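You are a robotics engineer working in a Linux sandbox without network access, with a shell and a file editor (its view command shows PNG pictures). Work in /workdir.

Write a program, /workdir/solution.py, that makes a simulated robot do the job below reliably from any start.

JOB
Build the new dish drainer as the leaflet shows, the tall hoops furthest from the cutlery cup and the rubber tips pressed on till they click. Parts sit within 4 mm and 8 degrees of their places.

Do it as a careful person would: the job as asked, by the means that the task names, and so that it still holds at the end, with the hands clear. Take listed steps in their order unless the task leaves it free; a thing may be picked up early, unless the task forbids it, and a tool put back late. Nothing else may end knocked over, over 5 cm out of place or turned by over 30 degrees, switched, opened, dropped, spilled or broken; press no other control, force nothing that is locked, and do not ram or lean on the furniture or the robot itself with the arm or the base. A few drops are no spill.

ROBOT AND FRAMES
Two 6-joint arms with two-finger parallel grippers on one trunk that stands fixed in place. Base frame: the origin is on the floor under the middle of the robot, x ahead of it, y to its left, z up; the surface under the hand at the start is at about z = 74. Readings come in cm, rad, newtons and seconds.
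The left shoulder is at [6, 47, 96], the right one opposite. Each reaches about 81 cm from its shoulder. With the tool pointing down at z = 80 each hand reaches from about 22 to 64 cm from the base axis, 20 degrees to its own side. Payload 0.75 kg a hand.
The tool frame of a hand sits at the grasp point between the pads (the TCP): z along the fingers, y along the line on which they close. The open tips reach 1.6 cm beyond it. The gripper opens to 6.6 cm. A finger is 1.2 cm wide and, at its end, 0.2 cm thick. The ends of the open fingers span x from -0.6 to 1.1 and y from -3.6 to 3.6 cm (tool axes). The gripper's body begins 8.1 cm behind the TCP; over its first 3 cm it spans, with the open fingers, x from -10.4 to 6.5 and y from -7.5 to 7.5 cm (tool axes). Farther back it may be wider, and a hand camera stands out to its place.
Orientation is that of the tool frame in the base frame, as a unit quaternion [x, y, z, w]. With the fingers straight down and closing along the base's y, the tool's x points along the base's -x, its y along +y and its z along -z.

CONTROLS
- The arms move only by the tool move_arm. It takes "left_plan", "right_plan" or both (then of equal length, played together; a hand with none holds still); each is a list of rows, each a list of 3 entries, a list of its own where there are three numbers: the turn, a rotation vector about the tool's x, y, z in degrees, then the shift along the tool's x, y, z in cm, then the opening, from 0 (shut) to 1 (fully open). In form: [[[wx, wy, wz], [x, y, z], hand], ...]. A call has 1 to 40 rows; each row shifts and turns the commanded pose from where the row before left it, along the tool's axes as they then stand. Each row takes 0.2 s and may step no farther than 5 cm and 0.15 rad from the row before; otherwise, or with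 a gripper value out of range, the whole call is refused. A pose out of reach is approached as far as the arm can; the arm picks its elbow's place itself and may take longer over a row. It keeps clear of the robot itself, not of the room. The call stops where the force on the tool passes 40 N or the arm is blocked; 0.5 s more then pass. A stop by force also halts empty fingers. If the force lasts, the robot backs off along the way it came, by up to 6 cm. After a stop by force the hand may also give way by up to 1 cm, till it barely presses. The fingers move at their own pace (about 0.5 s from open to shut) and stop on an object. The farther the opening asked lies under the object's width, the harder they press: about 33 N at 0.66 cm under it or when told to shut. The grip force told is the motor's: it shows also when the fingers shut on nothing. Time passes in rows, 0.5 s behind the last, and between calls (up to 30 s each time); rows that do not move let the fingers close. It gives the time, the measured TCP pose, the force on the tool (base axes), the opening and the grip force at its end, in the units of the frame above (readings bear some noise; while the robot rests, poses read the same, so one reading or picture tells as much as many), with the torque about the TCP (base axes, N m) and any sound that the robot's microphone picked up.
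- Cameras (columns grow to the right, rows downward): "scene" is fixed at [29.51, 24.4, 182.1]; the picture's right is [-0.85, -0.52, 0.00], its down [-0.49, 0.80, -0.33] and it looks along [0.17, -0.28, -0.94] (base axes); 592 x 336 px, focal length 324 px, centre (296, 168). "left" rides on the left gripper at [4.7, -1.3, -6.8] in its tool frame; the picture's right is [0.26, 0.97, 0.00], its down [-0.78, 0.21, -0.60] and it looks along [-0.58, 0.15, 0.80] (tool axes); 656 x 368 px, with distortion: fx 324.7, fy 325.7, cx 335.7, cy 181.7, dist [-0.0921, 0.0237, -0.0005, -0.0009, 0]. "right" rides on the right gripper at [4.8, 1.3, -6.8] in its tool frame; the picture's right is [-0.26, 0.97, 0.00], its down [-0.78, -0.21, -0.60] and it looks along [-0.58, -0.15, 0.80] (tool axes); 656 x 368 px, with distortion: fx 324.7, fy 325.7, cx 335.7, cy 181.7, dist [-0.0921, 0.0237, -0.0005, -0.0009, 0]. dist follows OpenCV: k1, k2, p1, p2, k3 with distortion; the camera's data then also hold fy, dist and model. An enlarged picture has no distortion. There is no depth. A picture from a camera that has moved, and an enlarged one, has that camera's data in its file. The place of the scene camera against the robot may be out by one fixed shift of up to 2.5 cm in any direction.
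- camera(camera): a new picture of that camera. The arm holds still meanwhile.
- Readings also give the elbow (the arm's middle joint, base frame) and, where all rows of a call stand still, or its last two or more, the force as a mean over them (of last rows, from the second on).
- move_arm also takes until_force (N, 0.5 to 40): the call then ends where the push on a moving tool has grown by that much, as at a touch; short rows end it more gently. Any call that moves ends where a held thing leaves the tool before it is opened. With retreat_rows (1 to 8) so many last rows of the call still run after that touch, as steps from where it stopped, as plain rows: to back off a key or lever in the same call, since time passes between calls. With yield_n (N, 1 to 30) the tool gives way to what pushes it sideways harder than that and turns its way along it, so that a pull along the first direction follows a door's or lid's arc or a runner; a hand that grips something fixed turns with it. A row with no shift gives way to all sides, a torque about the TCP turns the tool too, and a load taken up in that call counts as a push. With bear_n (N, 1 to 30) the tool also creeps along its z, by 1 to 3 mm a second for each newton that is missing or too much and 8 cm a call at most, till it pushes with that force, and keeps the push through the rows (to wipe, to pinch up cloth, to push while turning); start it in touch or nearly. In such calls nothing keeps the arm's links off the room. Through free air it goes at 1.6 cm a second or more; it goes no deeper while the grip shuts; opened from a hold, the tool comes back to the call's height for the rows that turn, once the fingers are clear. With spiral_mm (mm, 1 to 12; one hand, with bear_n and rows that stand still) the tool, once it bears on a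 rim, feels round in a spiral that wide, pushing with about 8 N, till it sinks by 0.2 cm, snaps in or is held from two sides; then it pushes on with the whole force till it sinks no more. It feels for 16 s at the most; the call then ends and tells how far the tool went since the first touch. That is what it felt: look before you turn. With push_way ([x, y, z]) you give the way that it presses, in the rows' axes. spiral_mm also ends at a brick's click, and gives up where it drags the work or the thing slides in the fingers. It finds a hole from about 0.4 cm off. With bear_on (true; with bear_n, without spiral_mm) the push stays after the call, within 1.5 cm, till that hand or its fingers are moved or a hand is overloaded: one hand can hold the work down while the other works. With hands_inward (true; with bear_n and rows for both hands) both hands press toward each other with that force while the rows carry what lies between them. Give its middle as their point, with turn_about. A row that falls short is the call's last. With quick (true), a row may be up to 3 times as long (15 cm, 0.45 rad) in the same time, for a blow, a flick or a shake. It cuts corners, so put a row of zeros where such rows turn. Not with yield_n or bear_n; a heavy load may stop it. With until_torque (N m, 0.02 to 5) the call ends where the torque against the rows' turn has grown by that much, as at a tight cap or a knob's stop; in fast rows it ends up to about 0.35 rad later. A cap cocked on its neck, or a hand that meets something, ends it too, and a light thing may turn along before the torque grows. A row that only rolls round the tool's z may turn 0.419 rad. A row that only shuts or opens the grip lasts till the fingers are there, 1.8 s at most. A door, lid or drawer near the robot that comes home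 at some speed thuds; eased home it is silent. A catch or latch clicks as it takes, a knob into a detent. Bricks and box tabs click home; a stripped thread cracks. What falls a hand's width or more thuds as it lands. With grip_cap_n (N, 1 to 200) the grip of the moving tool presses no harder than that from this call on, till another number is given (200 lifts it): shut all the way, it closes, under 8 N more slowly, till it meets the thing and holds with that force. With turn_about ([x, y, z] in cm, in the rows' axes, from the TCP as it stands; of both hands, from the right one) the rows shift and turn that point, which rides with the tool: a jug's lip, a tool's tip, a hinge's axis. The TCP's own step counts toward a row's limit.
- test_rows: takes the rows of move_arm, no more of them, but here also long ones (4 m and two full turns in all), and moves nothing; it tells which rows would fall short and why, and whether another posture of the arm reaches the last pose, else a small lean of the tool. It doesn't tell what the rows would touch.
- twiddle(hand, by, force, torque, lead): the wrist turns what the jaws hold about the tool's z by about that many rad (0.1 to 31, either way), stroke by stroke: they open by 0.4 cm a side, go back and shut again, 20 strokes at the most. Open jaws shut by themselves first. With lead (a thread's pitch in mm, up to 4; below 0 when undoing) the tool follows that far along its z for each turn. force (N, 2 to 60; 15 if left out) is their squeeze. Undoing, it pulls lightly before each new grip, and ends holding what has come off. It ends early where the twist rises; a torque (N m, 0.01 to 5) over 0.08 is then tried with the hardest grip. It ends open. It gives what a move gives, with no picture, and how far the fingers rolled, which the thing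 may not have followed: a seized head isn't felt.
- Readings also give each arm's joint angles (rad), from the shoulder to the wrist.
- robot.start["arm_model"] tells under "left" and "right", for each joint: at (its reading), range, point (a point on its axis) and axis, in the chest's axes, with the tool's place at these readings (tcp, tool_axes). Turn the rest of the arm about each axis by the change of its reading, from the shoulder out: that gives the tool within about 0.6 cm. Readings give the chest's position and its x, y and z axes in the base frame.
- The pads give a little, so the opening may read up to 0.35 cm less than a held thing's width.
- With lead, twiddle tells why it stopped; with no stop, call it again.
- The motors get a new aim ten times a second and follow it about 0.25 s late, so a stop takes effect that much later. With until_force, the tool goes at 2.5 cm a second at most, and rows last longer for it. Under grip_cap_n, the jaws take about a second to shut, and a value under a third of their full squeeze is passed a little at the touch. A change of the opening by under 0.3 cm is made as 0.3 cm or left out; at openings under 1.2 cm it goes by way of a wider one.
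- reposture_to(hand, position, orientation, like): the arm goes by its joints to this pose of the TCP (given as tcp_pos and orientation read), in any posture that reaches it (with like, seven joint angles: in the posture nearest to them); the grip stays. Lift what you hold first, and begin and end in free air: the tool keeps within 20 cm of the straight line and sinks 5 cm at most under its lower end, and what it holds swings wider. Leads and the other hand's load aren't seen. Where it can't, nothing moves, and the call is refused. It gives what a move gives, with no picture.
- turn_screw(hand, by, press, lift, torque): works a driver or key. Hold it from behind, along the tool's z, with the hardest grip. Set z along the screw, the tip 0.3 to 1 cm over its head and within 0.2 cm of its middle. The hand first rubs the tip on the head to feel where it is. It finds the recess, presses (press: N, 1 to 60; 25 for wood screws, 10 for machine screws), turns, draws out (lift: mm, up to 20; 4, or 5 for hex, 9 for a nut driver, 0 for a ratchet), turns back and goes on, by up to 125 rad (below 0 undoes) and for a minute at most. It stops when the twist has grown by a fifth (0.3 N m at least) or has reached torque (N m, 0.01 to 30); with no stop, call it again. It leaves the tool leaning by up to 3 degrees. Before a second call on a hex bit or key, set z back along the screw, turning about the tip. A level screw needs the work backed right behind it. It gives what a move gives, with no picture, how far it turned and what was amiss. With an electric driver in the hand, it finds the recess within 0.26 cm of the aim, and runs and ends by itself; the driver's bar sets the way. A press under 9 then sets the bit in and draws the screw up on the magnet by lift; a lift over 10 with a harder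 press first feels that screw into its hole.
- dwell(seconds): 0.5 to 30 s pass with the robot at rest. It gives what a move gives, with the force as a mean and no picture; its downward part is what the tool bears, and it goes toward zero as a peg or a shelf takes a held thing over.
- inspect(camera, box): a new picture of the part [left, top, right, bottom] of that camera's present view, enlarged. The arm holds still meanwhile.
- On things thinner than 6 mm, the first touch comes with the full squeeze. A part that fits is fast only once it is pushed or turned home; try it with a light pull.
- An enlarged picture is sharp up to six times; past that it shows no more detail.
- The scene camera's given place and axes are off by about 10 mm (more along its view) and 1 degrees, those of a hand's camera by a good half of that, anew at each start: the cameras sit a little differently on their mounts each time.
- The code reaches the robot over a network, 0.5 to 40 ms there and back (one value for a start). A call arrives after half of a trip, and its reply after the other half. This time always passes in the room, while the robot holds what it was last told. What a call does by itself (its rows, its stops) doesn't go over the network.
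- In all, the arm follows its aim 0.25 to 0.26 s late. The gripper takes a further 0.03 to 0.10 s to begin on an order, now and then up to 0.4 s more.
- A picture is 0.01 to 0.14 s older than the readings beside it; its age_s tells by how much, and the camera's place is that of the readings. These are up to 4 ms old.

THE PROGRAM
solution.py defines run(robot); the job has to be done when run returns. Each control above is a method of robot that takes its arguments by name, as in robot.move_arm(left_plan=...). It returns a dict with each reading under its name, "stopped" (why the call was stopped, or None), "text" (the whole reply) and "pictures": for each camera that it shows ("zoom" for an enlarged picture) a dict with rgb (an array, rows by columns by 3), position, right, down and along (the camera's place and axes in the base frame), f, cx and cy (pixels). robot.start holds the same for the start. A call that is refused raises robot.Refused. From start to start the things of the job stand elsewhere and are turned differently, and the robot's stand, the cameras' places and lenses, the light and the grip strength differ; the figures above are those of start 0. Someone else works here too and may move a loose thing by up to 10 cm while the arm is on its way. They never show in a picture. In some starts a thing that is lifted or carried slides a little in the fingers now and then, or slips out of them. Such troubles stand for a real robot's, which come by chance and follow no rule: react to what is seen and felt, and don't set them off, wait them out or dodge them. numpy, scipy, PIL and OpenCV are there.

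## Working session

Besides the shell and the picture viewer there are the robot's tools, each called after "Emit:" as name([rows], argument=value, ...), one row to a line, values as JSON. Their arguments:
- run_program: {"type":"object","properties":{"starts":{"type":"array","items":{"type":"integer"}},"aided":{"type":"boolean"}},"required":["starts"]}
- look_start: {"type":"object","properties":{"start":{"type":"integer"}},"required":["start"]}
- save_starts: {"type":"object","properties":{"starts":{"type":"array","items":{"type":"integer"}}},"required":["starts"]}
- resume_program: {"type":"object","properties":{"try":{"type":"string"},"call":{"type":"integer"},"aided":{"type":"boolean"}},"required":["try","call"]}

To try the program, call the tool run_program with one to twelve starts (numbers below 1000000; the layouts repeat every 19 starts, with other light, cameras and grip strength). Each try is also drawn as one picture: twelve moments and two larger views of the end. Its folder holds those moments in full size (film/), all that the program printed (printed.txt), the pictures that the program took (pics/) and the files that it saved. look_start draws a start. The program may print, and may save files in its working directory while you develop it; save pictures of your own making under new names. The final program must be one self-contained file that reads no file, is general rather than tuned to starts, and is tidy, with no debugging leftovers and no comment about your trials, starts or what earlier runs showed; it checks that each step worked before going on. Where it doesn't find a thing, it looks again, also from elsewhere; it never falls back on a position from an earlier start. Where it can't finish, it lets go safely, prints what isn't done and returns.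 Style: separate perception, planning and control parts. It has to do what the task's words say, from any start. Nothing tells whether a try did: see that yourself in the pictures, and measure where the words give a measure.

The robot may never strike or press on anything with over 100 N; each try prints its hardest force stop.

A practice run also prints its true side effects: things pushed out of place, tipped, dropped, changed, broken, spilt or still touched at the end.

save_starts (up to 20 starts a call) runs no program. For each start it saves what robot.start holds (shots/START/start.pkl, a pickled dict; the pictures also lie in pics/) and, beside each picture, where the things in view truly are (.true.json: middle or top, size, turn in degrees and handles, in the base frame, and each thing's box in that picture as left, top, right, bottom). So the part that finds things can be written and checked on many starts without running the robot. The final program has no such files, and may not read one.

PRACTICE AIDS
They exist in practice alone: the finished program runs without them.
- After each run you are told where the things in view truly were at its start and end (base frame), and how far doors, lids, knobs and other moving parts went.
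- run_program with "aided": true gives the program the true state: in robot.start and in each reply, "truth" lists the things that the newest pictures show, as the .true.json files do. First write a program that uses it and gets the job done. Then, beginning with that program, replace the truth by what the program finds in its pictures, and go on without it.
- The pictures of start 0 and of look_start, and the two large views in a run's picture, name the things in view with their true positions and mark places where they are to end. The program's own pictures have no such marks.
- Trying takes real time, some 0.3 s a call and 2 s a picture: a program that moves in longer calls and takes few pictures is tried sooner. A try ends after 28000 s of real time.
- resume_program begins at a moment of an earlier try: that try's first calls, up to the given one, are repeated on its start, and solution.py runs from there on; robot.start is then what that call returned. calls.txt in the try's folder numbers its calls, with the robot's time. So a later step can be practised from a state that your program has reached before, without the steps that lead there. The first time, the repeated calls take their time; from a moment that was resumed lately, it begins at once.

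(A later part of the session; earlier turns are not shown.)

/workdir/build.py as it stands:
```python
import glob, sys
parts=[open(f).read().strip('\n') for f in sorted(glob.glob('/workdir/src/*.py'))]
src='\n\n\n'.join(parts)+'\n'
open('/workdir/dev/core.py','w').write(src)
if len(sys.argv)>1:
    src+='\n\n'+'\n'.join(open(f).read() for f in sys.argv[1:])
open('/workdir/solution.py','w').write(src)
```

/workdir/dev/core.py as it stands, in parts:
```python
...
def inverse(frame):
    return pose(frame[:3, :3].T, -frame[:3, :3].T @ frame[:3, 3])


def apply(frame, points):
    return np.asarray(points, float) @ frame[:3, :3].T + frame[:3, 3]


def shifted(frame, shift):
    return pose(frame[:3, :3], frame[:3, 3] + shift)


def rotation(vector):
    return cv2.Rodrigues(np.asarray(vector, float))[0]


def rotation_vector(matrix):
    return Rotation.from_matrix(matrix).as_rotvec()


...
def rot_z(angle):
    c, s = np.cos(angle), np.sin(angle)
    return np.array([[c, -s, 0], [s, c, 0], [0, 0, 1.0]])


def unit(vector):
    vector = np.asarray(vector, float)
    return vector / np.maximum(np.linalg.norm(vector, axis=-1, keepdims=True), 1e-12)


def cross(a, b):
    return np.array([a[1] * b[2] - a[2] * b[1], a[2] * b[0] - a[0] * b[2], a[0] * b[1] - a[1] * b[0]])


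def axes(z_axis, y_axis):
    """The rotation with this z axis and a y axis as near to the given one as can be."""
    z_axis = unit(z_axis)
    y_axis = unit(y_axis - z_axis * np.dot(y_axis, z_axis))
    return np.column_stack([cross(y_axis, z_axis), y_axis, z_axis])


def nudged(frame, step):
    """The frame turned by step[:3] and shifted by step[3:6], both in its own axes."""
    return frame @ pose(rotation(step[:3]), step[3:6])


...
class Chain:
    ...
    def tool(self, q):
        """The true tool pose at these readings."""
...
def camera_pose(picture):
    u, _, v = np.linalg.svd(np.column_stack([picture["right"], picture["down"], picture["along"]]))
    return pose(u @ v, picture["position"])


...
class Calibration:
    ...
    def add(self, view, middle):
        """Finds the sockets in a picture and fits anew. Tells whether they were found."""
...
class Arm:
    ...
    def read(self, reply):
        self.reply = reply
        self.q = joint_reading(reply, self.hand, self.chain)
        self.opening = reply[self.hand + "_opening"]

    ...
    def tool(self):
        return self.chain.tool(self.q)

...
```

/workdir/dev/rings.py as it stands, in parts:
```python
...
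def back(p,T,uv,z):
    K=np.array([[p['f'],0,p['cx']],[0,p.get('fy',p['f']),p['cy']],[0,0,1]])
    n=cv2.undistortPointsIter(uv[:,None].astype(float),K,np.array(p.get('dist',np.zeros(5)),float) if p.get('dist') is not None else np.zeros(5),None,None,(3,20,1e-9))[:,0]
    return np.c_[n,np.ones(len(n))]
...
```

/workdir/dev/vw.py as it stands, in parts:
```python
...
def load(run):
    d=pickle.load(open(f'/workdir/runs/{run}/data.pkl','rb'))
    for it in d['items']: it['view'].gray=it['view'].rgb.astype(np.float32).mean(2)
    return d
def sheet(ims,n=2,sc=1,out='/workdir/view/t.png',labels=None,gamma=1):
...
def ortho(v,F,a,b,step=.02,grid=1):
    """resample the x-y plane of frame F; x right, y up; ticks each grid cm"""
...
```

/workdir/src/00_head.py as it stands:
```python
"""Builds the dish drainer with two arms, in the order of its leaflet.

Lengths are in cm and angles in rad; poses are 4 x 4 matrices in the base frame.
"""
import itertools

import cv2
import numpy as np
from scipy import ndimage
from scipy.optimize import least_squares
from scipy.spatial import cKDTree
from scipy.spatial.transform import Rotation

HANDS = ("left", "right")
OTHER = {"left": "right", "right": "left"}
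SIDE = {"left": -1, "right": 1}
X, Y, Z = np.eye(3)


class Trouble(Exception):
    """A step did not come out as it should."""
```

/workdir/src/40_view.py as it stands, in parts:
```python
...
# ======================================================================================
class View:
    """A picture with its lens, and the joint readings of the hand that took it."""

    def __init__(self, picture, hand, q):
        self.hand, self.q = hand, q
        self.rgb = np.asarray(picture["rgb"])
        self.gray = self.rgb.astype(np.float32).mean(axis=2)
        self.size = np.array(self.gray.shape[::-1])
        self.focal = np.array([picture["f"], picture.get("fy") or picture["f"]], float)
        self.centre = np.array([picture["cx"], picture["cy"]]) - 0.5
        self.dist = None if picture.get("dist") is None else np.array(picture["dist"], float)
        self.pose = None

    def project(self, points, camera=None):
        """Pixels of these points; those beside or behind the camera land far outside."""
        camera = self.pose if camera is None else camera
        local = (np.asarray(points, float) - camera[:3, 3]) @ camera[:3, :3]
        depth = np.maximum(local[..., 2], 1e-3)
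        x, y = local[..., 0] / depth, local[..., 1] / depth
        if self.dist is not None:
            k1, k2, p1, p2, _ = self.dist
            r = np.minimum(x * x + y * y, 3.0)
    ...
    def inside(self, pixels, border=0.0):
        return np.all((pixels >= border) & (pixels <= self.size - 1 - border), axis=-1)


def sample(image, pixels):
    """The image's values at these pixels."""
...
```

View /workdir/view/t.png

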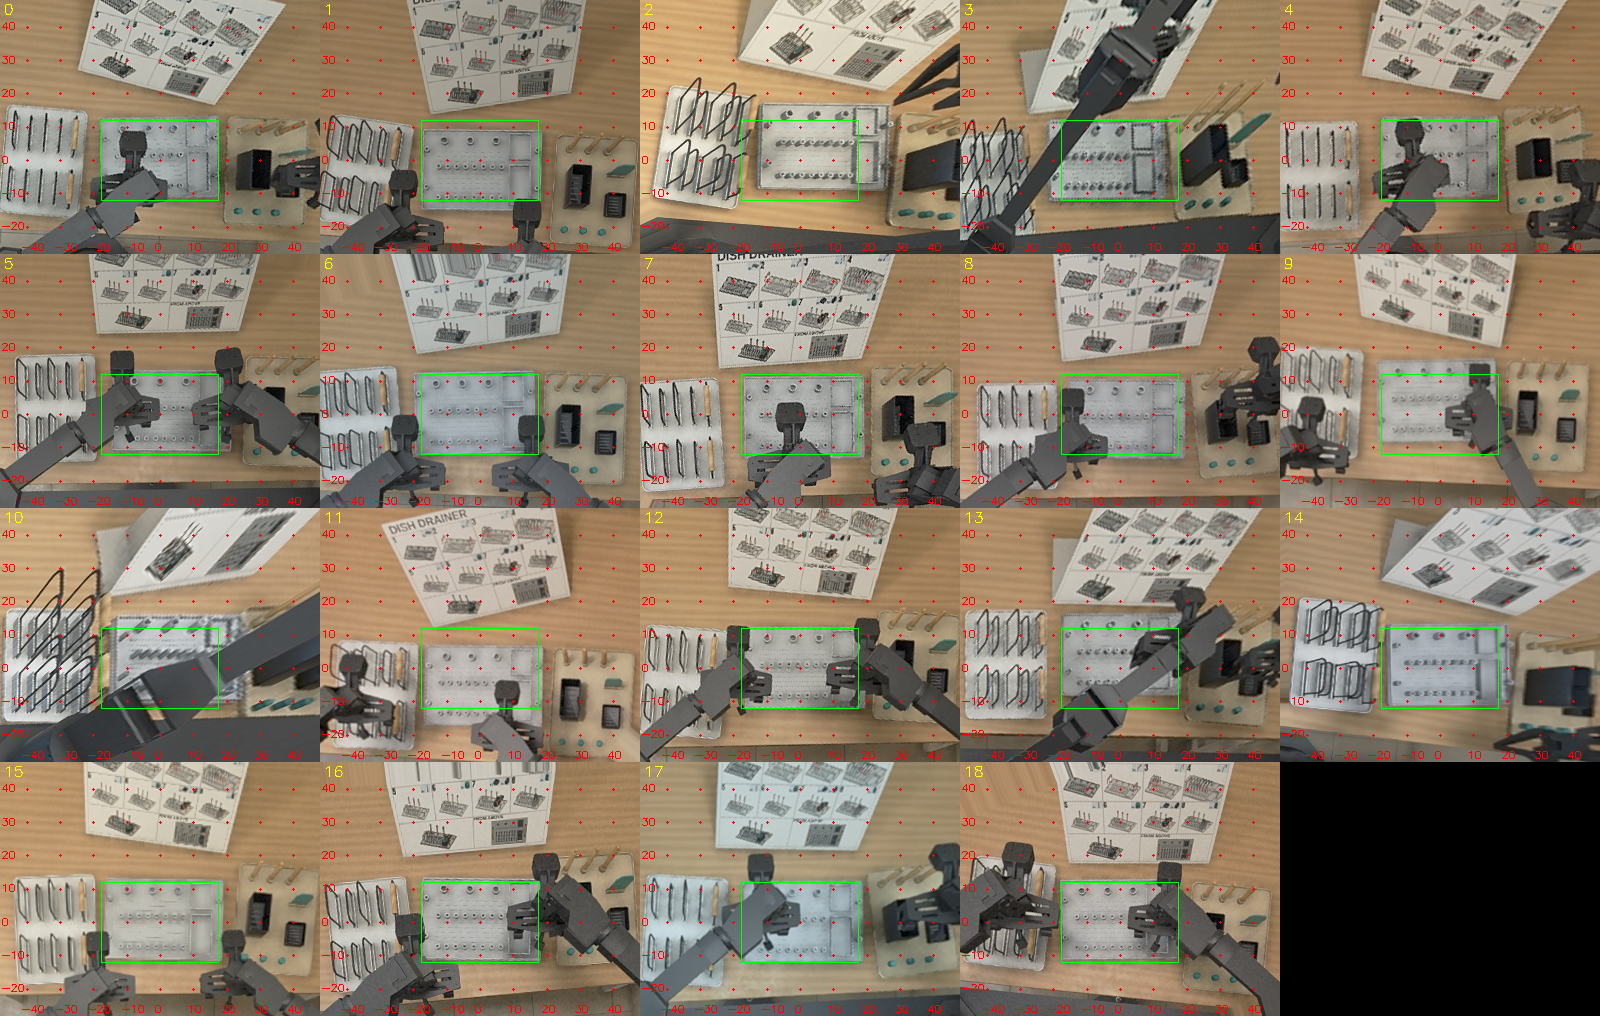

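```bash
cd /workdir
cat > src/15_body.py <<'E'
def block(low, high):
    return np.array(list(itertools.product(*zip(low, high))), float)


def lathe(profile, sides=24):
    """The corners of a round piece about z with these (radius, height) pairs."""
    angles = np.arange(sides) * 2 * np.pi / sides
    return np.array([[r * np.cos(a), r * np.sin(a), z] for r, z in profile for a in angles])


def rod(start, end, radius, sides=12):
    along = np.subtract(end, start)
    return apply(pose(axes(along, Y), start), lathe([(radius, 0), (radius, np.linalg.norm(along))], sides))


def tub(levels, corner):
    """The corners of a piece with round upright edges and these (length, width, height) levels."""
    ring = lathe([(corner, 0)], 16) @ rot_z(np.pi / 16).T
    return np.vstack([ring + np.sign(ring) * [length / 2 - corner, width / 2 - corner, 0] + [0, 0, z]
                      for length, width, z in levels])


class Body:
    """A rigid thing made of convex pieces, each given by its material and its corners."""

    def __init__(self, pieces, spacing=0.4, hollow=False):
        self.materials = [material for material, _ in pieces]
        self.pieces = [corners for _, corners in pieces]
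        self.corners = np.vstack(self.pieces)
        ends = np.cumsum([len(corners) for corners in self.pieces])
        self.spans = [slice(end - len(corners), end) for end, corners in zip(ends, self.pieces)]
        self.low, self.high = self.corners.min(axis=0), self.corners.max(axis=0)
        self.middle = (self.low + self.high) / 2
        self.spacing, self.hollow = spacing, hollow

    @functools.cached_property
    def faces(self):
        """The planes of all pieces, and the index at which each piece's planes begin."""
        planes = [np.unique(ConvexHull(corners).equations.round(4), axis=0) for corners in self.pieces]
        return np.vstack(planes), np.cumsum([0] + [len(group) for group in planes[:-1]])

    @functools.cached_property
    def cloud(self):
        """Points spread over the surface."""
        points = []
        for corners in self.pieces:
            hull = ConvexHull(corners)
            for (a, b, c), plane in zip(corners[hull.simplices], hull.equations):
                if not (self.hollow and plane[2] > 0.9):
                    count = int(max(np.linalg.norm([b - a, c - a, c - b], axis=1)) / self.spacing * 1.5) + 1
                    i, j = np.nonzero(np.add.outer(np.arange(count + 1), np.arange(count + 1)) <= count)
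                    points.append(a + np.outer(i / count, b - a) + np.outer(j / count, c - a))
        points = np.vstack(points)
        return points[np.unique(np.floor(points / self.spacing), axis=0, return_index=True)[1]]

    def distances(self, points):
        """A lower bound of each point's distance from the body; below zero inside it."""
        planes, firsts = self.faces
        return np.maximum.reduceat(planes[:, :3] @ points.T + planes[:, 3:], firsts).min(axis=0)

    def clearance(self, frame, points, enough):
        """How far these points stay from the body at this pose, up to enough."""
        local = (points - frame[:3, 3]) @ frame[:3, :3]
        local = local[np.all(abs(local - self.middle) < self.high - self.middle + enough, axis=1)]
        return self.distances(local).min(initial=enough)
E
cat > src/20_kit.py <<'E'
# ======================================================================================
# The kit. The deck's x runs along it toward the cup; each part has its origin at its foot.
# ======================================================================================
TABLE_Z = 74.0
TRAY_FLOOR, DECK_FLOOR = 0.4, 1.4
HOOP_PITCH, HOOP_SPAN, HANDLE_SPAN = 2.6, 9.0, 11.0
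SOCKETS = np.array(
    [[-12.5 + HOOP_PITCH * i, -4.0 + s * HOOP_SPAN / 2, 2.9, 0.335, 0.7] for i in range(8) for s in (-1, 1)]
    + [[16.0 * end, s * HANDLE_SPAN / 2, 2.9, 0.335, 0.7] for end in (-1, 1) for s in (-1, 1)]
    + [[-10.98 + 7.495 * i, 8.18, 3.0, 0.75, 1.1] for i in range(3)])


def arch(span, height, corner):
    """The pieces of a wire bent into two legs and a bar."""
    side = [[span / 2, 0, 0]] + [[span / 2 - corner * (1 - np.cos(a)), 0, height - corner * (1 - np.sin(a))]
                                 for a in np.linspace(0, np.pi / 2, 5)]
    line = np.array(side + [[-x, y, z] for x, y, z in side[::-1]])
    return [("black", rod(a, b, 0.275)) for a, b in zip(line, line[1:])]


BODIES = {
    "tall hoop": Body(arch(HOOP_SPAN, 9.5, 2.5)),
    "low hoop": Body(arch(HOOP_SPAN, 6.0, 2.5)),
    "handle": Body(arch(HANDLE_SPAN, 5.15, 1.1) + [("beech", rod([-4.25, 0, 5.15], [4.25, 0, 5.15], 0.8, 24))]),
    "post": Body([("beech", lathe([(0.68, 0), (0.68, 11.0)])), ("beech", lathe([(0.44, 11.0), (0.44, 12.1)]))]),
    "tip": Body([("teal", lathe([(0.94, 0), (0.94, 1.6), (0.6, 2.0)]))]),
    "cup": Body([("black", tub([(10.8, 5.4, 0), (10.9, 5.5, 7.9)], 0.6))], hollow=True),
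    "dish": Body([("black", tub([(6.8, 5.4, 0), (6.9, 5.5, 2.5)], 0.6))], hollow=True),
    "divider": Body([("teal", np.array([[side * x, y, z] for x, z in [(2.38, 0), (2.38, 7.8), (1.55, 9.8)]
                                        for side in (-1, 1) for y in (-0.2, 0.2)]))]),
}
E
cat > src/25_robot_shape.py <<'E'
# ======================================================================================
# The robot's own shape
# ======================================================================================
# A finger's cross-sections: tool z, from x, to x, inner and outer face beyond the half opening.
FINGER = [(1.75, -0.45, 0.85, 0.0, 0.22), (-4.8, -3.15, 2.2, 0.55, 2.9), (-7.2, -2.4, 2.0, 0.6, 2.9)]
LINKS = [Body([("robot", block((-8, -4, -4), (4, 4, 33)))], 2.0),
         Body([("robot", block((-3, -4, -3), (3, 4, 32.5)))], 2.0),
         Body([("robot", block((-3, -3.5, -2.5), (4.5, 3.5, 7)))], 1.5)]


@functools.cache
def palm_body(hand):
    side = SIDE[hand]
    blocks = [((-3.1, -7.6, -9.8), (1.9, 7.6, -7.1)), ((-4.1, -2.4, -13.8), (3.0, 2.4, -8.4)),
              ((-12.5, -2.8, -14.5), (-4.0, 2.8, -9.3)), ((1.8, -0.2 * side, -9.4), (6.5, 2.8 * side, -6.8))]
    return Body([("robot", block(*corners)) for corners in blocks], 1.0)


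@functools.cache
def _finger_body(tenths):
    pieces = []
    for side in (-1, 1):
        rings = [block((x0, side * (tenths / 20 + inner), z), (x1, side * (tenths / 20 + outer), z))
                 for z, x0, x1, inner, outer in FINGER]
        pieces += [np.vstack(rings), np.vstack([rings[1], block((1.5, rings[1][0, 1], -5.6), (2.7, rings[1][2, 1], -3.4))])]
    return Body([("robot", corners) for corners in pieces], 0.5)


def finger_body(opening):
    return _finger_body(int(round(opening * 10)))
E
cat > src/44_fit.py <<'E'
# ======================================================================================
# Perception: fitting a body's outline to pictures
# ======================================================================================
def hulls(view, body, frame):
    """For each piece: its corners on the outline, as points and as pixels."""
    points = apply(frame, body.corners)
    pixels = view.project(points).astype(np.float32)
    for span in body.spans:
        order = cv2.convexHull(pixels[span], returnPoints=False)[:, 0] + span.start
        yield points[order], pixels[order]


def cover(view, things, shrink=1):
    """Pictures of the depth and the material of what these (body, pose) pairs show in this view."""
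    shapes = []
    for body, frame in things:
        local = apply(inverse(view.pose) @ frame, body.corners)
        if local[:, 2].max() < 1:
            continue
        pixels = view.project(np.c_[local[:, :2], np.maximum(local[:, 2], 0.5)], np.eye(4))
        if np.all(pixels.max(axis=0) > 0) and np.all(pixels.min(axis=0) < view.size):
            pixels = (pixels / shrink).round().astype(np.int32)
            shapes += [(local[span, 2].mean(), MATERIALS.index(material), pixels[span])
                       for span, material in zip(body.spans, body.materials) if local[span, 2].max() > 1]
    image = np.full((*(view.size[::-1] // shrink + 1), 2), (1e3, -1), np.float32)
    for depth, material, pixels in sorted(shapes, key=lambda shape: -shape[0]):
        cv2.fillConvexPoly(image, cv2.convexHull(pixels), (float(depth), material))
    return image


def lookup(image, pixels):
    column, row = np.clip(np.moveaxis(pixels, -1, 0).round().astype(int), 0,
                          np.reshape(image.shape[1::-1], (2,) + (1,) * (pixels.ndim - 1)) - 1)
    return image[row, column]


class Outline:
    """The visible outline of a body in one view, with the picture's edges across it."""

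    STEP, SPACING = 0.025, 0.3

    def __init__(self, view, others, body, frame, floor, reach):
        self.view = view
        points, normals, kinds, mask = [], [], [], np.zeros(view.size[::-1], np.uint8)
        for material, (corners, pixels) in zip(body.materials, hulls(view, body, frame)):
            cv2.fillConvexPoly(mask, (pixels * 16).astype(np.int32), 1, shift=4)
            corners, sides = np.vstack([corners, corners[:1]]), np.roll(pixels, -1, axis=0) - pixels
            way = np.r_[0, np.cumsum(np.linalg.norm(np.diff(corners, axis=0), axis=1))]
            at = np.arange(self.SPACING / 2, way[-1], self.SPACING)
            side = np.searchsorted(way, at) - 1
            points.append(np.column_stack([np.interp(at, way, column) for column in corners.T]))
            normals.append(unit(sides[side] @ [[0, -1], [1, 0]]))
            kinds += [MATERIALS.index(material)] * len(at)
        points, normals, kinds = np.vstack(points), np.vstack(normals), np.array(kinds)
        pixels = view.project(points)
        depth = np.maximum((points - view.pose[:3, 3]) @ view.pose[:3, 2], 1)
        across = normals * (view.focal[0] / depth)[:, None]
        keep = view.inside(pixels, 2) & (points[:, 2] > floor) & (depth > 3)
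        keep &= lookup(mask, pixels + normals * 1.5 + across * 0.05) == 0
        for offset in (-0.15, 0.0, 0.15, 0.3):
            near, material = lookup(others, pixels + across * offset).T
            keep &= (near > depth + 0.5) & (material != kinds) & (material != MATERIALS.index("robot"))
        self.points, self.normals, self.across = points[keep], normals[keep], across[keep]
        self.pixels, kinds = pixels[keep], kinds[keep]
        self.offsets = np.arange(-round(reach / self.STEP), round(reach / self.STEP) + 1) * self.STEP
        self.tones = np.zeros((len(kinds), len(self.offsets)), np.float32)
        for kind in set(kinds):
            lines = self.pixels[kinds == kind, None] + self.across[kinds == kind, None] * self.offsets[:, None]
            self.tones[kinds == kind] = sample(view.tone(MATERIALS[kind]), lines)

    def slopes(self, pivot):
        """How far each outline point moves outward as the body turns and shifts in the axes of pivot."""
        rays = self.view.pose[:3, :2] @ self.normals.T
        sight = unit(self.points - self.view.pose[:3, 3])
        along = self.view.pose[:3, 2]
        outward = (rays.T - along * (np.sum(rays.T * sight, axis=1) / (sight @ along))[:, None]) @ pivot[:3, :3]
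        return np.c_[np.cross(apply(inverse(pivot), self.points), outward), outward]


def edge_strength(tones, width):
    """From 0 to 1: how clearly the tone falls outward over this many steps."""
    fall = -ndimage.gaussian_filter1d(tones, width, axis=1, order=1, mode="nearest") * width * 2.5
    return np.tanh(np.maximum(fall, 0))


class Fit:
    """The pose of a body that best explains some views.

    It is sought around guess; spread tells how far it may be turned and shifted in the axes of pivot.
    Others holds a cover for each view. Nothing below floor is looked at.
    """

    def __init__(self, views, others, body, guess, pivot, spread, floor=-np.inf):
        self.views, self.others, self.body, self.floor = views, others, body, floor
        self.pivot, self.spread, self.guess = pivot, np.asarray(spread, float), guess
        self.step, self.covariance = np.zeros(6), np.diag(self.spread ** 2)
        self.count, self.quality = 0, 0.0
        if self._search() and self._refine(0.2) and self._refine(0.1):
            self._refine(0.06)

    @property
    def pose(self):
        return nudged(self.pivot, self.step) @ inverse(self.pivot) @ self.guess

    def doubt(self, points):
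        """The greatest level standard deviation of these points of the body."""
        arms = apply(inverse(self.pivot) @ self.pose, points)
        slopes = [self.pivot[:2, :3] @ np.c_[np.cross(np.eye(3), arm).T, np.eye(3)] for arm in arms]
        return max(np.sqrt(np.linalg.eigvalsh(slope @ self.covariance @ slope.T)[-1]) for slope in slopes)

    def _measure(self, reach):
        outlines = [Outline(view, others, self.body, self.pose, self.floor, reach)
                    for view, others in zip(self.views, self.others)]
        self.outlines, self.count = outlines, sum(len(outline.points) for outline in outlines)
        pivot = shifted(self.pivot, self.pivot[:3, :3] @ self.step[3:])
        return np.vstack([outline.tones for outline in outlines]), np.vstack([o.slopes(pivot) for o in outlines])

    def _search(self):
        """Tries many poses, closer and closer round the best."""
        size = np.linalg.norm(apply(inverse(self.pivot) @ self.guess, self.body.corners), axis=1).max()
        reach = min(0.4 + 2.5 * (self.spread[:3].max() * size + self.spread[3:].max()), 3.5)
        tones, slopes = self._measure(reach)
        if self.count < 12:
            return False
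        chosen = np.unique(np.linspace(0, self.count - 1, 220).astype(int))
        tones, slopes = tones[chosen], (slopes[chosen] * self.spread / Outline.STEP).astype(np.float32)
        random, last = np.random.default_rng(0), tones.shape[1] - 1
        tries = random.normal(size=(2000, 6)) * random.uniform(0.2, 1.3, (2000, 1))
        for width in (8, 6, 4, 3, 2):
            strength = edge_strength(tones, width)
            places = np.clip((tries.astype(np.float32) @ slopes.T + (last + 1) / 2).astype(np.int32), 0, last)
            score = strength[np.arange(len(chosen)), places].mean(axis=1) - 0.004 * np.sum(tries ** 2, axis=1)
            best = tries[np.argsort(-score)[:25]]
            stride = np.linalg.cholesky(np.linalg.inv(slopes.T @ slopes / len(slopes) / width ** 2 + np.eye(6)))
            tries = np.vstack([best, np.repeat(best, 28, axis=0) + random.normal(size=(700, 6)) @ stride.T * 0.45])
        self.step = best[0] * self.spread
        return True

    def _refine(self, window):
        """Moves the outline onto the nearest edges within this distance."""
        tones, slopes = self._measure(window + 0.3)
        if self.count < 12:
            return False
        offsets = self.outlines[0].offsets
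        fall = -ndimage.gaussian_filter1d(tones, 1.6, axis=1, order=1, mode="nearest") * 4
        peak = np.argmax(np.tanh(fall) * np.exp(-0.5 * (offsets / window) ** 2), axis=1)
        edges = offsets[peak]
        for _ in range(3):
            share = np.maximum(fall, 1e-6) ** 2 * np.exp(-0.5 * ((offsets - edges[:, None]) / 0.06) ** 2)
            edges = share @ offsets / share.sum(axis=1)
        strength = np.tanh(np.maximum(fall[np.arange(self.count), peak], 0) * 2)
        rows, change = np.c_[slopes, np.ones(self.count)], np.zeros(7)
        prior = np.diag(1 / np.r_[self.spread, 0.04] ** 2)
        for scale in (window, window / 2, 0.04, 0.04):
            weight = (strength / (1 + ((edges - rows @ change) / scale) ** 2)) ** 2 / 0.08 ** 2
            covariance = np.linalg.inv(rows.T * weight @ rows + prior)
            change = covariance @ (rows.T * weight @ edges - prior @ np.r_[self.step, 0])
        self.step = np.r_[rotation_vector(rotation(change[:3]) @ rotation(self.step[:3])), self.step[3:] + change[3:6]]
        self.covariance, self.misses = covariance[:6, :6], edges - rows @ change
        self.matched = (abs(self.misses) < 0.08) & (strength > 0.45)
        self.quality = self.matched.mean()
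        return True
E
python - <<'E'
s=open('/workdir/src/00_head.py').read()
s=s.replace("import itertools","import functools\nimport itertools").replace("from scipy.spatial import cKDTree","from scipy.spatial import ConvexHull, cKDTree")
open('/workdir/src/00_head.py','w').write(s)
s=open('/workdir/src/40_view.py').read()
s=s.replace('''class View:
''','''# For each material: the mix of the colours' logarithms in which it stands out from what lies around it.
TONES = {"black": (-0.5, -0.5, -0.5), "beech": (2.4, 0.0, -3.0), "teal": (-2.0, 2.0, 0.0)}
MATERIALS = [*TONES, "deck", "robot"]


class View:
''')
s=s.replace('''        self.pose = None

''','''        self.pose = None
        self.tones = {}

    def tone(self, material):
        if material not in self.tones:
            colours = np.log(cv2.GaussianBlur(self.rgb.astype(np.float32), (0, 0), 0.7) + 12)
            self.tones[material] = colours @ np.float32(TONES[material])
        return self.tones[material]

''')
open('/workdir/src/40_view.py','w').write(s)
E
python build.py
cat >> dev/vw.py <<'E'
def draw(f,gamma=1):
    ims=[]; k=0
    for o in f.outlines:
        im=o.view.rgb.copy()
        for p in o.pixels:
            ok=f.matched[k] if hasattr(f,'matched') and k<len(f.matched) else 0
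            cv2.circle(im,tuple(int(round(a)) for a in p),1,(0,255,0) if ok else (255,0,0),-1); k+=1
        ims.append(im)
    return ims
E
cat > /tmp/t1.py <<'E'
import sys,time; sys.path.insert(0,'/workdir/dev')
from vw import *
d=load('012_start5'); I=d['items']; D=d['deck']
for it in I: it['view'].tones={}
def P(x,y,a): return pose(rot_z(np.radians(a)),[x+.2,y+.1,74.4])
W={'h0':('handle',P(34.7,22.7,0)),'h1':('handle',P(50.1,22.8,0)),'cup':('cup',P(39.8,-30.3,-3)),'div':('divider',P(44.7,-42.6,87)),'dish':('dish',P(36,-42.2,-3)),
'p0':('post',P(52.2,-28.9,0)),'p1':('post',P(51.9,-34.4,0)),'p2':('post',P(51.7,-39.9,0)),'t2':('tip',P(28.1,-38.8,0))}
for r,x in enumerate((34.65,50.05)):
    for k,y in enumerate((27.0,31.3,35.6,39.9)): W['o%d%d'%(r,k)]=(('low hoop','tall hoop')[k%2],P(x,y,0))
ims=[]
for name,ks,fl in(('h0',[0,1,6,7,8],2.1),('o03',[2,3,4],2.1),('o02',[2,3,4],2.1),('cup',[22,26,30,34],0),('dish',[24,28,32],0),('div',[23,27,31,35],2.8),('p1',[37,38,39],2.6),('t2',[25,29,33,36],0)):
    vs=[I[k]['view'] for k in ks]; t=time.time(); oth=[]
    for k,v in zip(ks,vs):
        T=d['chains'][v.hand].tool(v.q)
        oth.append(cover(v,[(BODIES[b],F) for n,(b,F) in W.items() if n!=name]+[(finger_body(6.6),T)]))
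    t1=time.time(); b,F=W[name]; out=[]
    for tr in range(4):
        G=nudged(F,np.random.default_rng(tr).normal(size=6)*[.02,.02,.04,.3,.3,.1]*(tr>0))
        f=Fit(vs,oth,BODIES[b],G,G,[.03,.03,.05,.4,.4,.3],74+fl); out.append(f.pose[:3,3])
    print(name,f.pose[:3,3],np.degrees(rotation_vector(f.pose[:3,:3])),'ptp',np.ptp(out,axis=0),f.count,round(f.quality,2),'rms',np.median(abs(f.misses)).round(3),'doubt',round(f.doubt([[0,0,0]]),3),round(t1-t,2),round((time.time()-t1)/4,2))
    ims+=draw(f)[-2:][:1]
sheet(ims,2,gamma=.8)
E
python /tmp/t1.py
```

```text
h0 [34.92 22.78 74.44] [-0.04 -0.14  0.52] ptp [0.01 0.02 0.  ] 622 0.79 rms 0.021 doubt 0.038 0.02 0.05
o03 [34.8  40.02 74.41] [ 0.41 -0.39  0.44] ptp [0.01 0.02 0.01] 359 0.76 rms 0.014 doubt 0.036 0.01 0.03
o02 [34.86 35.75 74.39] [ 1.09 -0.95  0.5 ] ptp [0.03 0.08 0.05] 247 0.65 rms 0.03 doubt 0.063 0.01 0.02
cup [ 40.15 -30.36  74.39] [-0.66 -0.2  -2.46] ptp [0.09 0.29 0.07] 560 0.69 rms 0.031 doubt 0.044 0.01 0.03
dish [ 36.07 -42.11  74.35] [ 1.76 -1.92 -2.26] ptp [0.25 0.16 0.23] 269 0.64 rms 0.034 doubt 0.037 0.01 0.02
div [ 45.09 -42.46  74.41] [ 0.65 -0.5  87.41] ptp [0.02 0.11 0.03] 250 0.89 rms 0.023 doubt 0.049 0.01 0.02
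p1 [ 52.38 -34.31  74.42] [ 0.1  -0.35  1.36] ptp [0.03 0.01 0.01] 219 0.82 rms 0.013 doubt 0.046 0.01 0.02
t2 [ 28.26 -38.7   74.47] [ 1.53 -1.93  0.8 ] ptp [0.05 0.03 0.01] 123 1.0 rms 0.02 doubt 0.025 0.01 0.02
```

View /workdir/view/t.png

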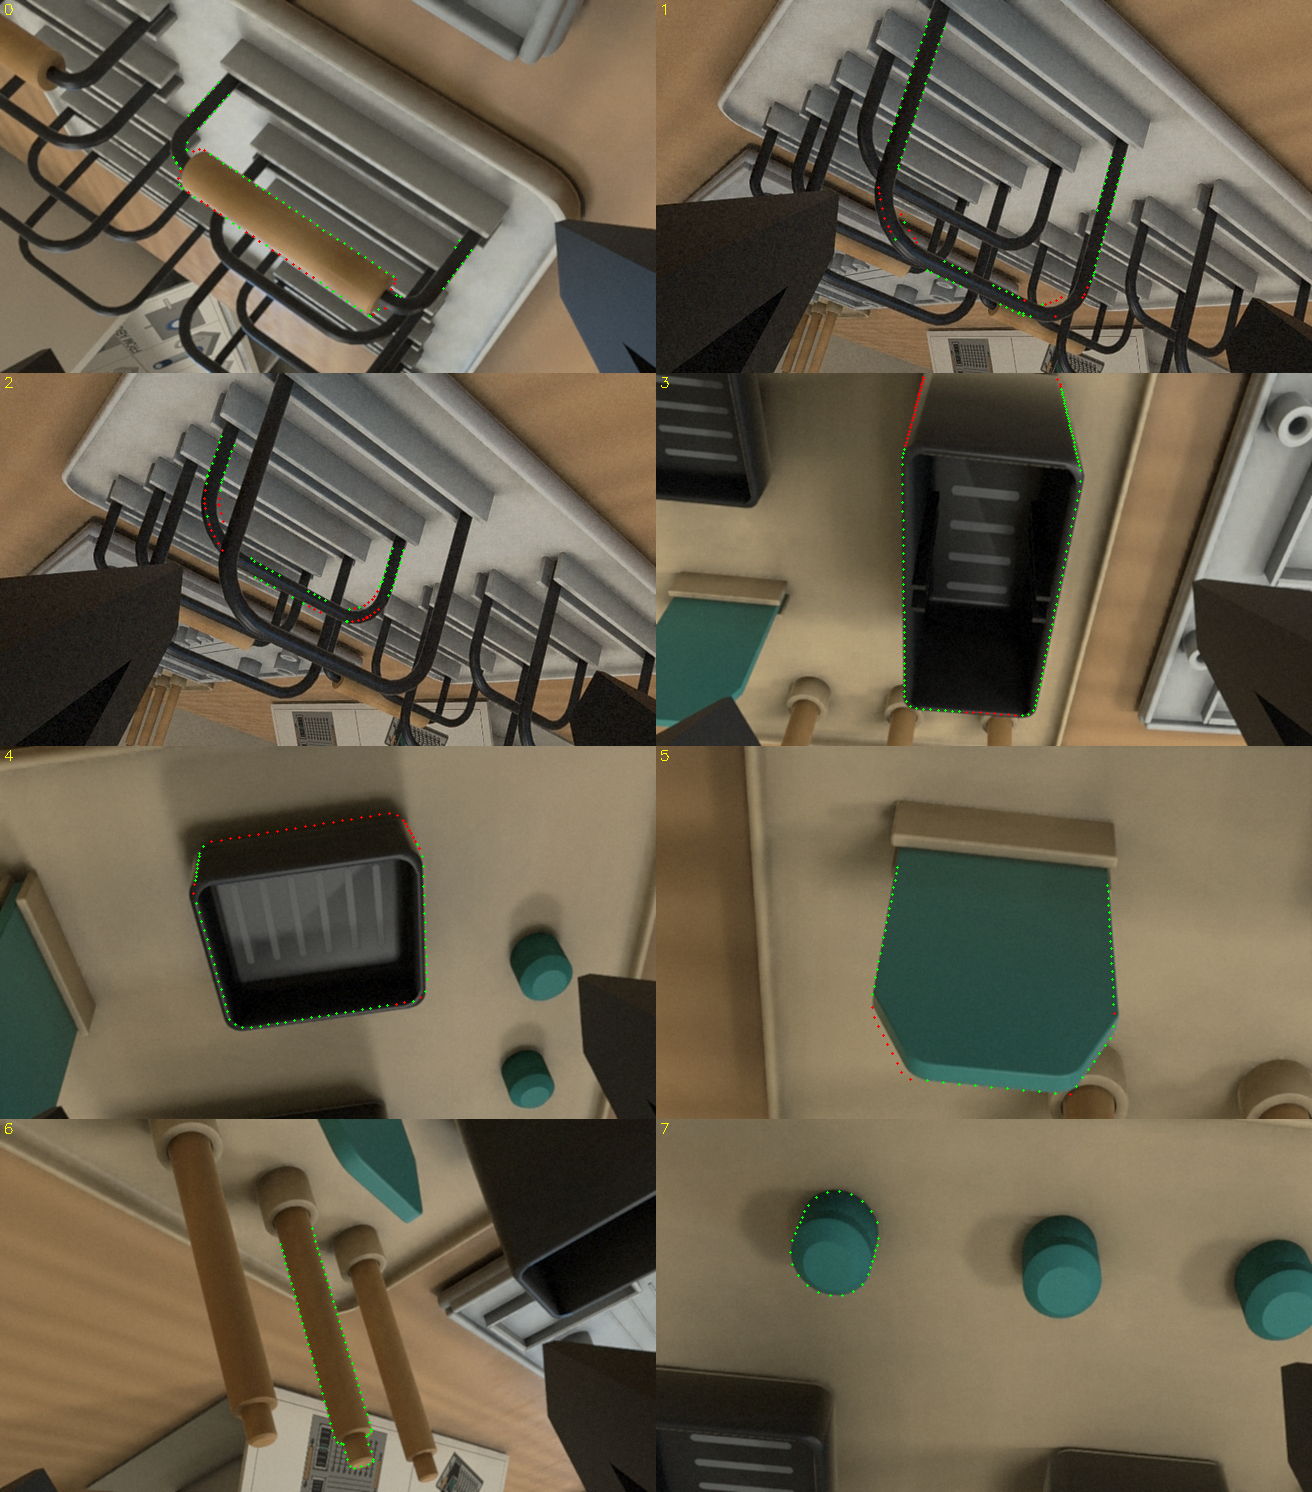

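```bash
cd /workdir; cat > /tmp/t2.py <<'E'
exec(open('/tmp/t1.py').read().split('ims=[]')[0])
from scipy.optimize import minimize
def arch2(span,h,c,r,n=5):
    side=[[span/2,0,0]]+[[span/2-c*(1-np.cos(a)),0,h-c*(1-np.sin(a))] for a in np.linspace(0,np.pi/2,n)]
    line=np.array(side+[[-x,y,z] for x,y,z in side[::-1]]); return [("black",rod(a,b,r)) for a,b in zip(line,line[1:])]
M={'o03':([2,3,4],2.1,lambda p:Body(arch2(*p)),[9,9.5,2.3,.275]),
'o02':([2,3,4],2.1,lambda p:Body(arch2(*p)),[9,6,2.3,.275]),
'h0':([0,1,6,7,8],2.1,lambda p:Body(arch2(*p[:4])+[("beech",rod([-p[4],0,p[1]],[p[4],0,p[1]],p[5],24))]),[11,5.15,1.1,.275,4.25,.8]),
'cup':([22,26,30,34],0,lambda p:Body([("black",tub([(p[0],p[1],0),(p[2],p[3],p[4])],p[5]))]),[10.6,5.2,10.9,5.5,7.9,.6]),
'dish':([24,28,32],0,lambda p:Body([("black",tub([(p[0],p[1],0),(p[2],p[3],p[4])],p[5]))]),[6.6,5.2,6.9,5.5,2.5,.6]),
'div':([23,27,31,35],2.8,lambda p:Body([("teal",np.array([[s*x,y,z] for x,z in[(p[0],0),(p[0],p[1]),(p[2],p[3]-.2),(p[2]-.3,p[3])] for s in(-1,1) for y in(-p[4],p[4])]))]),[2.38,7.8,1.5,9.8,.2]),
'p1':([37,38,39],2.6,lambda p:Body([("beech",lathe([(p[0],0),(p[0],p[1])])),("beech",lathe([(p[2],p[1]),(p[2],p[3])]))]),[.68,11,.44,12.1]),
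't2':([25,29,33,36],0,lambda p:Body([("teal",lathe([(p[0],0),(p[0],p[1]),(p[2],p[3])]))]),[.94,1.6,.6,2.0])}
for name,(ks,fl,mk,p0) in M.items():
    vs=[I[k]['view'] for k in ks]
    oth=[cover(v,[(BODIES[b],F) for n,(b,F) in W.items() if n!=name]+[(finger_body(6.6),d['chains'][v.hand].tool(v.q))]) for v in vs]
    F=W[name][1]; F=Fit(vs,oth,mk(p0),F,F,[.003,.003,.05,.4,.4,.01],74+fl).pose
    x0=np.r_[p0,np.zeros(6)]; n=len(p0); tilt=.001 if name in('cup','dish','t2') else .03
    def cost(x):
        G=nudged(F,x[n:]*[tilt*3,tilt*3,.1,1,1,0.0]); o=[Outline(v,c,mk(x[:n]),G,74+fl,.2) for v,c in zip(vs,oth)]
        t=np.vstack([a.tones for a in o]); return -np.tanh(np.maximum(-ndimage.gaussian_filter1d(t,1.6,axis=1,order=1)[:,8]*4,0)).mean()
    x=x0
    for rep in range(2):
        r=minimize(cost,x,method='Nelder-Mead',options=dict(initial_simplex=np.vstack([x,x+np.eye(len(x))*.08]),maxfev=700)); x=r.x
    print(name,x[:n].round(3),round(cost(x0),3),round(r.fun,3))
E
python /tmp/t2.py
```

```text
o03 [9.02 9.51 2.   0.27] -0.617 -0.743
o02 [9.03 6.01 2.04 0.27] -0.574 -0.782
h0 [11.02  5.15  1.01  0.29  4.14  0.81] -0.639 -0.713
cup [10.94  5.16 11.11  5.63  7.76  0.7 ] -0.378 -0.52
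dish [6.55 5.15 7.01 5.6  2.52 0.59] -0.348 -0.545
div [2.41 7.61 1.54 9.85 0.17] -0.569 -0.617
p1 [ 0.68 11.03  0.42 12.03] -0.556 -0.566
t2 [0.92 1.65 0.64 2.02] -0.677 -0.713
```

```bash
cd /workdir; python - <<'E'
s=open('/workdir/src/20_kit.py').read()
s=s.replace("9.5, 2.5)","9.5, 2.0)").replace("6.0, 2.5)","6.0, 2.0)").replace("5.15, 1.1)","5.15, 1.0)").replace("4.25","4.17")
s=s.replace("lathe([(0.44, 11.0), (0.44, 12.1)])","lathe([(0.43, 11.0), (0.43, 12.05)])").replace("[(0.94, 0), (0.94, 1.6), (0.6, 2.0)]","[(0.93, 0), (0.93, 1.62), (0.62, 2.0)]")
s=s.replace("[(10.8, 5.4, 0), (10.9, 5.5, 7.9)]","[(10.65, 5.25, 0), (11.0, 5.6, 7.85)]").replace("[(6.8, 5.4, 0), (6.9, 5.5, 2.5)]","[(6.6, 5.2, 0), (7.0, 5.6, 2.5)]")
s=s.replace("[(2.38, 0), (2.38, 7.8), (1.55, 9.8)]","[(2.4, 0), (2.4, 7.65), (1.54, 9.62), (1.25, 9.82)]").replace("(-0.2, 0.2)","(-0.18, 0.18)")
open('/workdir/src/20_kit.py','w').write(s)
E
python build.py; python - <<'E'
import sys; sys.path.insert(0,'/workdir/dev')
from vw import *
d=load('012_start5'); I=d['items']
def loads(ch,q):
    s,c=np.sin(q[1]+q[2]),np.cos(q[1]+q[2]); hand=np.sin(q[4])*np.cos(q[3])*c+np.cos(q[4])*s
    return np.array([0,np.sin(q[1]+ch.crank)+.7*s+.15*hand,s+.2*hand,-np.sin(q[4])*np.sin(q[3])*s,np.cos(q[4])*np.cos(q[3])*s+np.sin(q[4])*c,0])
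for j in range(6):
    A=[];b=[]
    for h,q0,aim,q in d['moves']:
        if abs(q[j]-q0[j])>.05:
            L=loads(d['chains'][h],q)[j]; w=np.sign(q[j]-q0[j]); A.append([1,L,w,w*abs(L)]); b.append((aim-q)[j]*1e3)
    A=np.array(A);b=np.array(b); x=np.linalg.lstsq(A,b,rcond=None)[0]; x2=np.linalg.lstsq(A[:,1:3],b,rcond=None)[0]; print(j,x,np.std(A@x-b).round(1),len(b),x2,np.std(A[:,1:3]@x2-b).round(1))
import json
ims=[]
for s in (5,0,10,15):
    S=pickle.load(open(f'shots/{s}/start.pkl','rb')); p=S['pictures']['scene']; v=View(p,None,None); v.pose=camera_pose(p); print(v.pose[:3,3])
    ims.append(ortho(v,pose(None,[0,0,83.3]),(-30,40),(-70,70),.25,10))
v=I[40]['view']; im=v.rgb.copy()
for x,z,c in((20,83.3,(255,0,0)),(16,83.3,(0,255,0)),(20,74,(0,0,255))):
    for y in np.arange(-70,10,2.): cv2.circle(im,tuple(v.project([x,y,z]).astype(int)),1,c,-1)
cv2.imwrite('view/a.png',im[:,:,::-1]); sheet(ims+[im],5,gamma=.6)
E
```

```text
0 [-0.56  0.    4.69  0.  ] 3.8 65 [0.  4.7] 3.8
1 [ -3.83 -12.86  -0.47  10.39] 3.5 62 [-14.8   10.08] 4.6
2 [  7.71 -17.95   4.91   2.4 ] 5.6 63 [-9.69  7.41] 5.6
3 [ -0.61 -12.12   2.81  -0.14] 3.3 54 [-11.25   2.9 ] 3.3
4 [ 1.17 -6.63  1.9  -0.93] 4.5 61 [-7.35  1.6 ] 4.5
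5 [0.24 0.   6.28 0.  ] 5.3 70 [0.   6.27] 5.3
[ 18.85   8.42 183.  ]
[ 29.51  24.4  182.1 ]
[-22.05 102.58 126.91]
[ 16.5    7.47 217.54]
```

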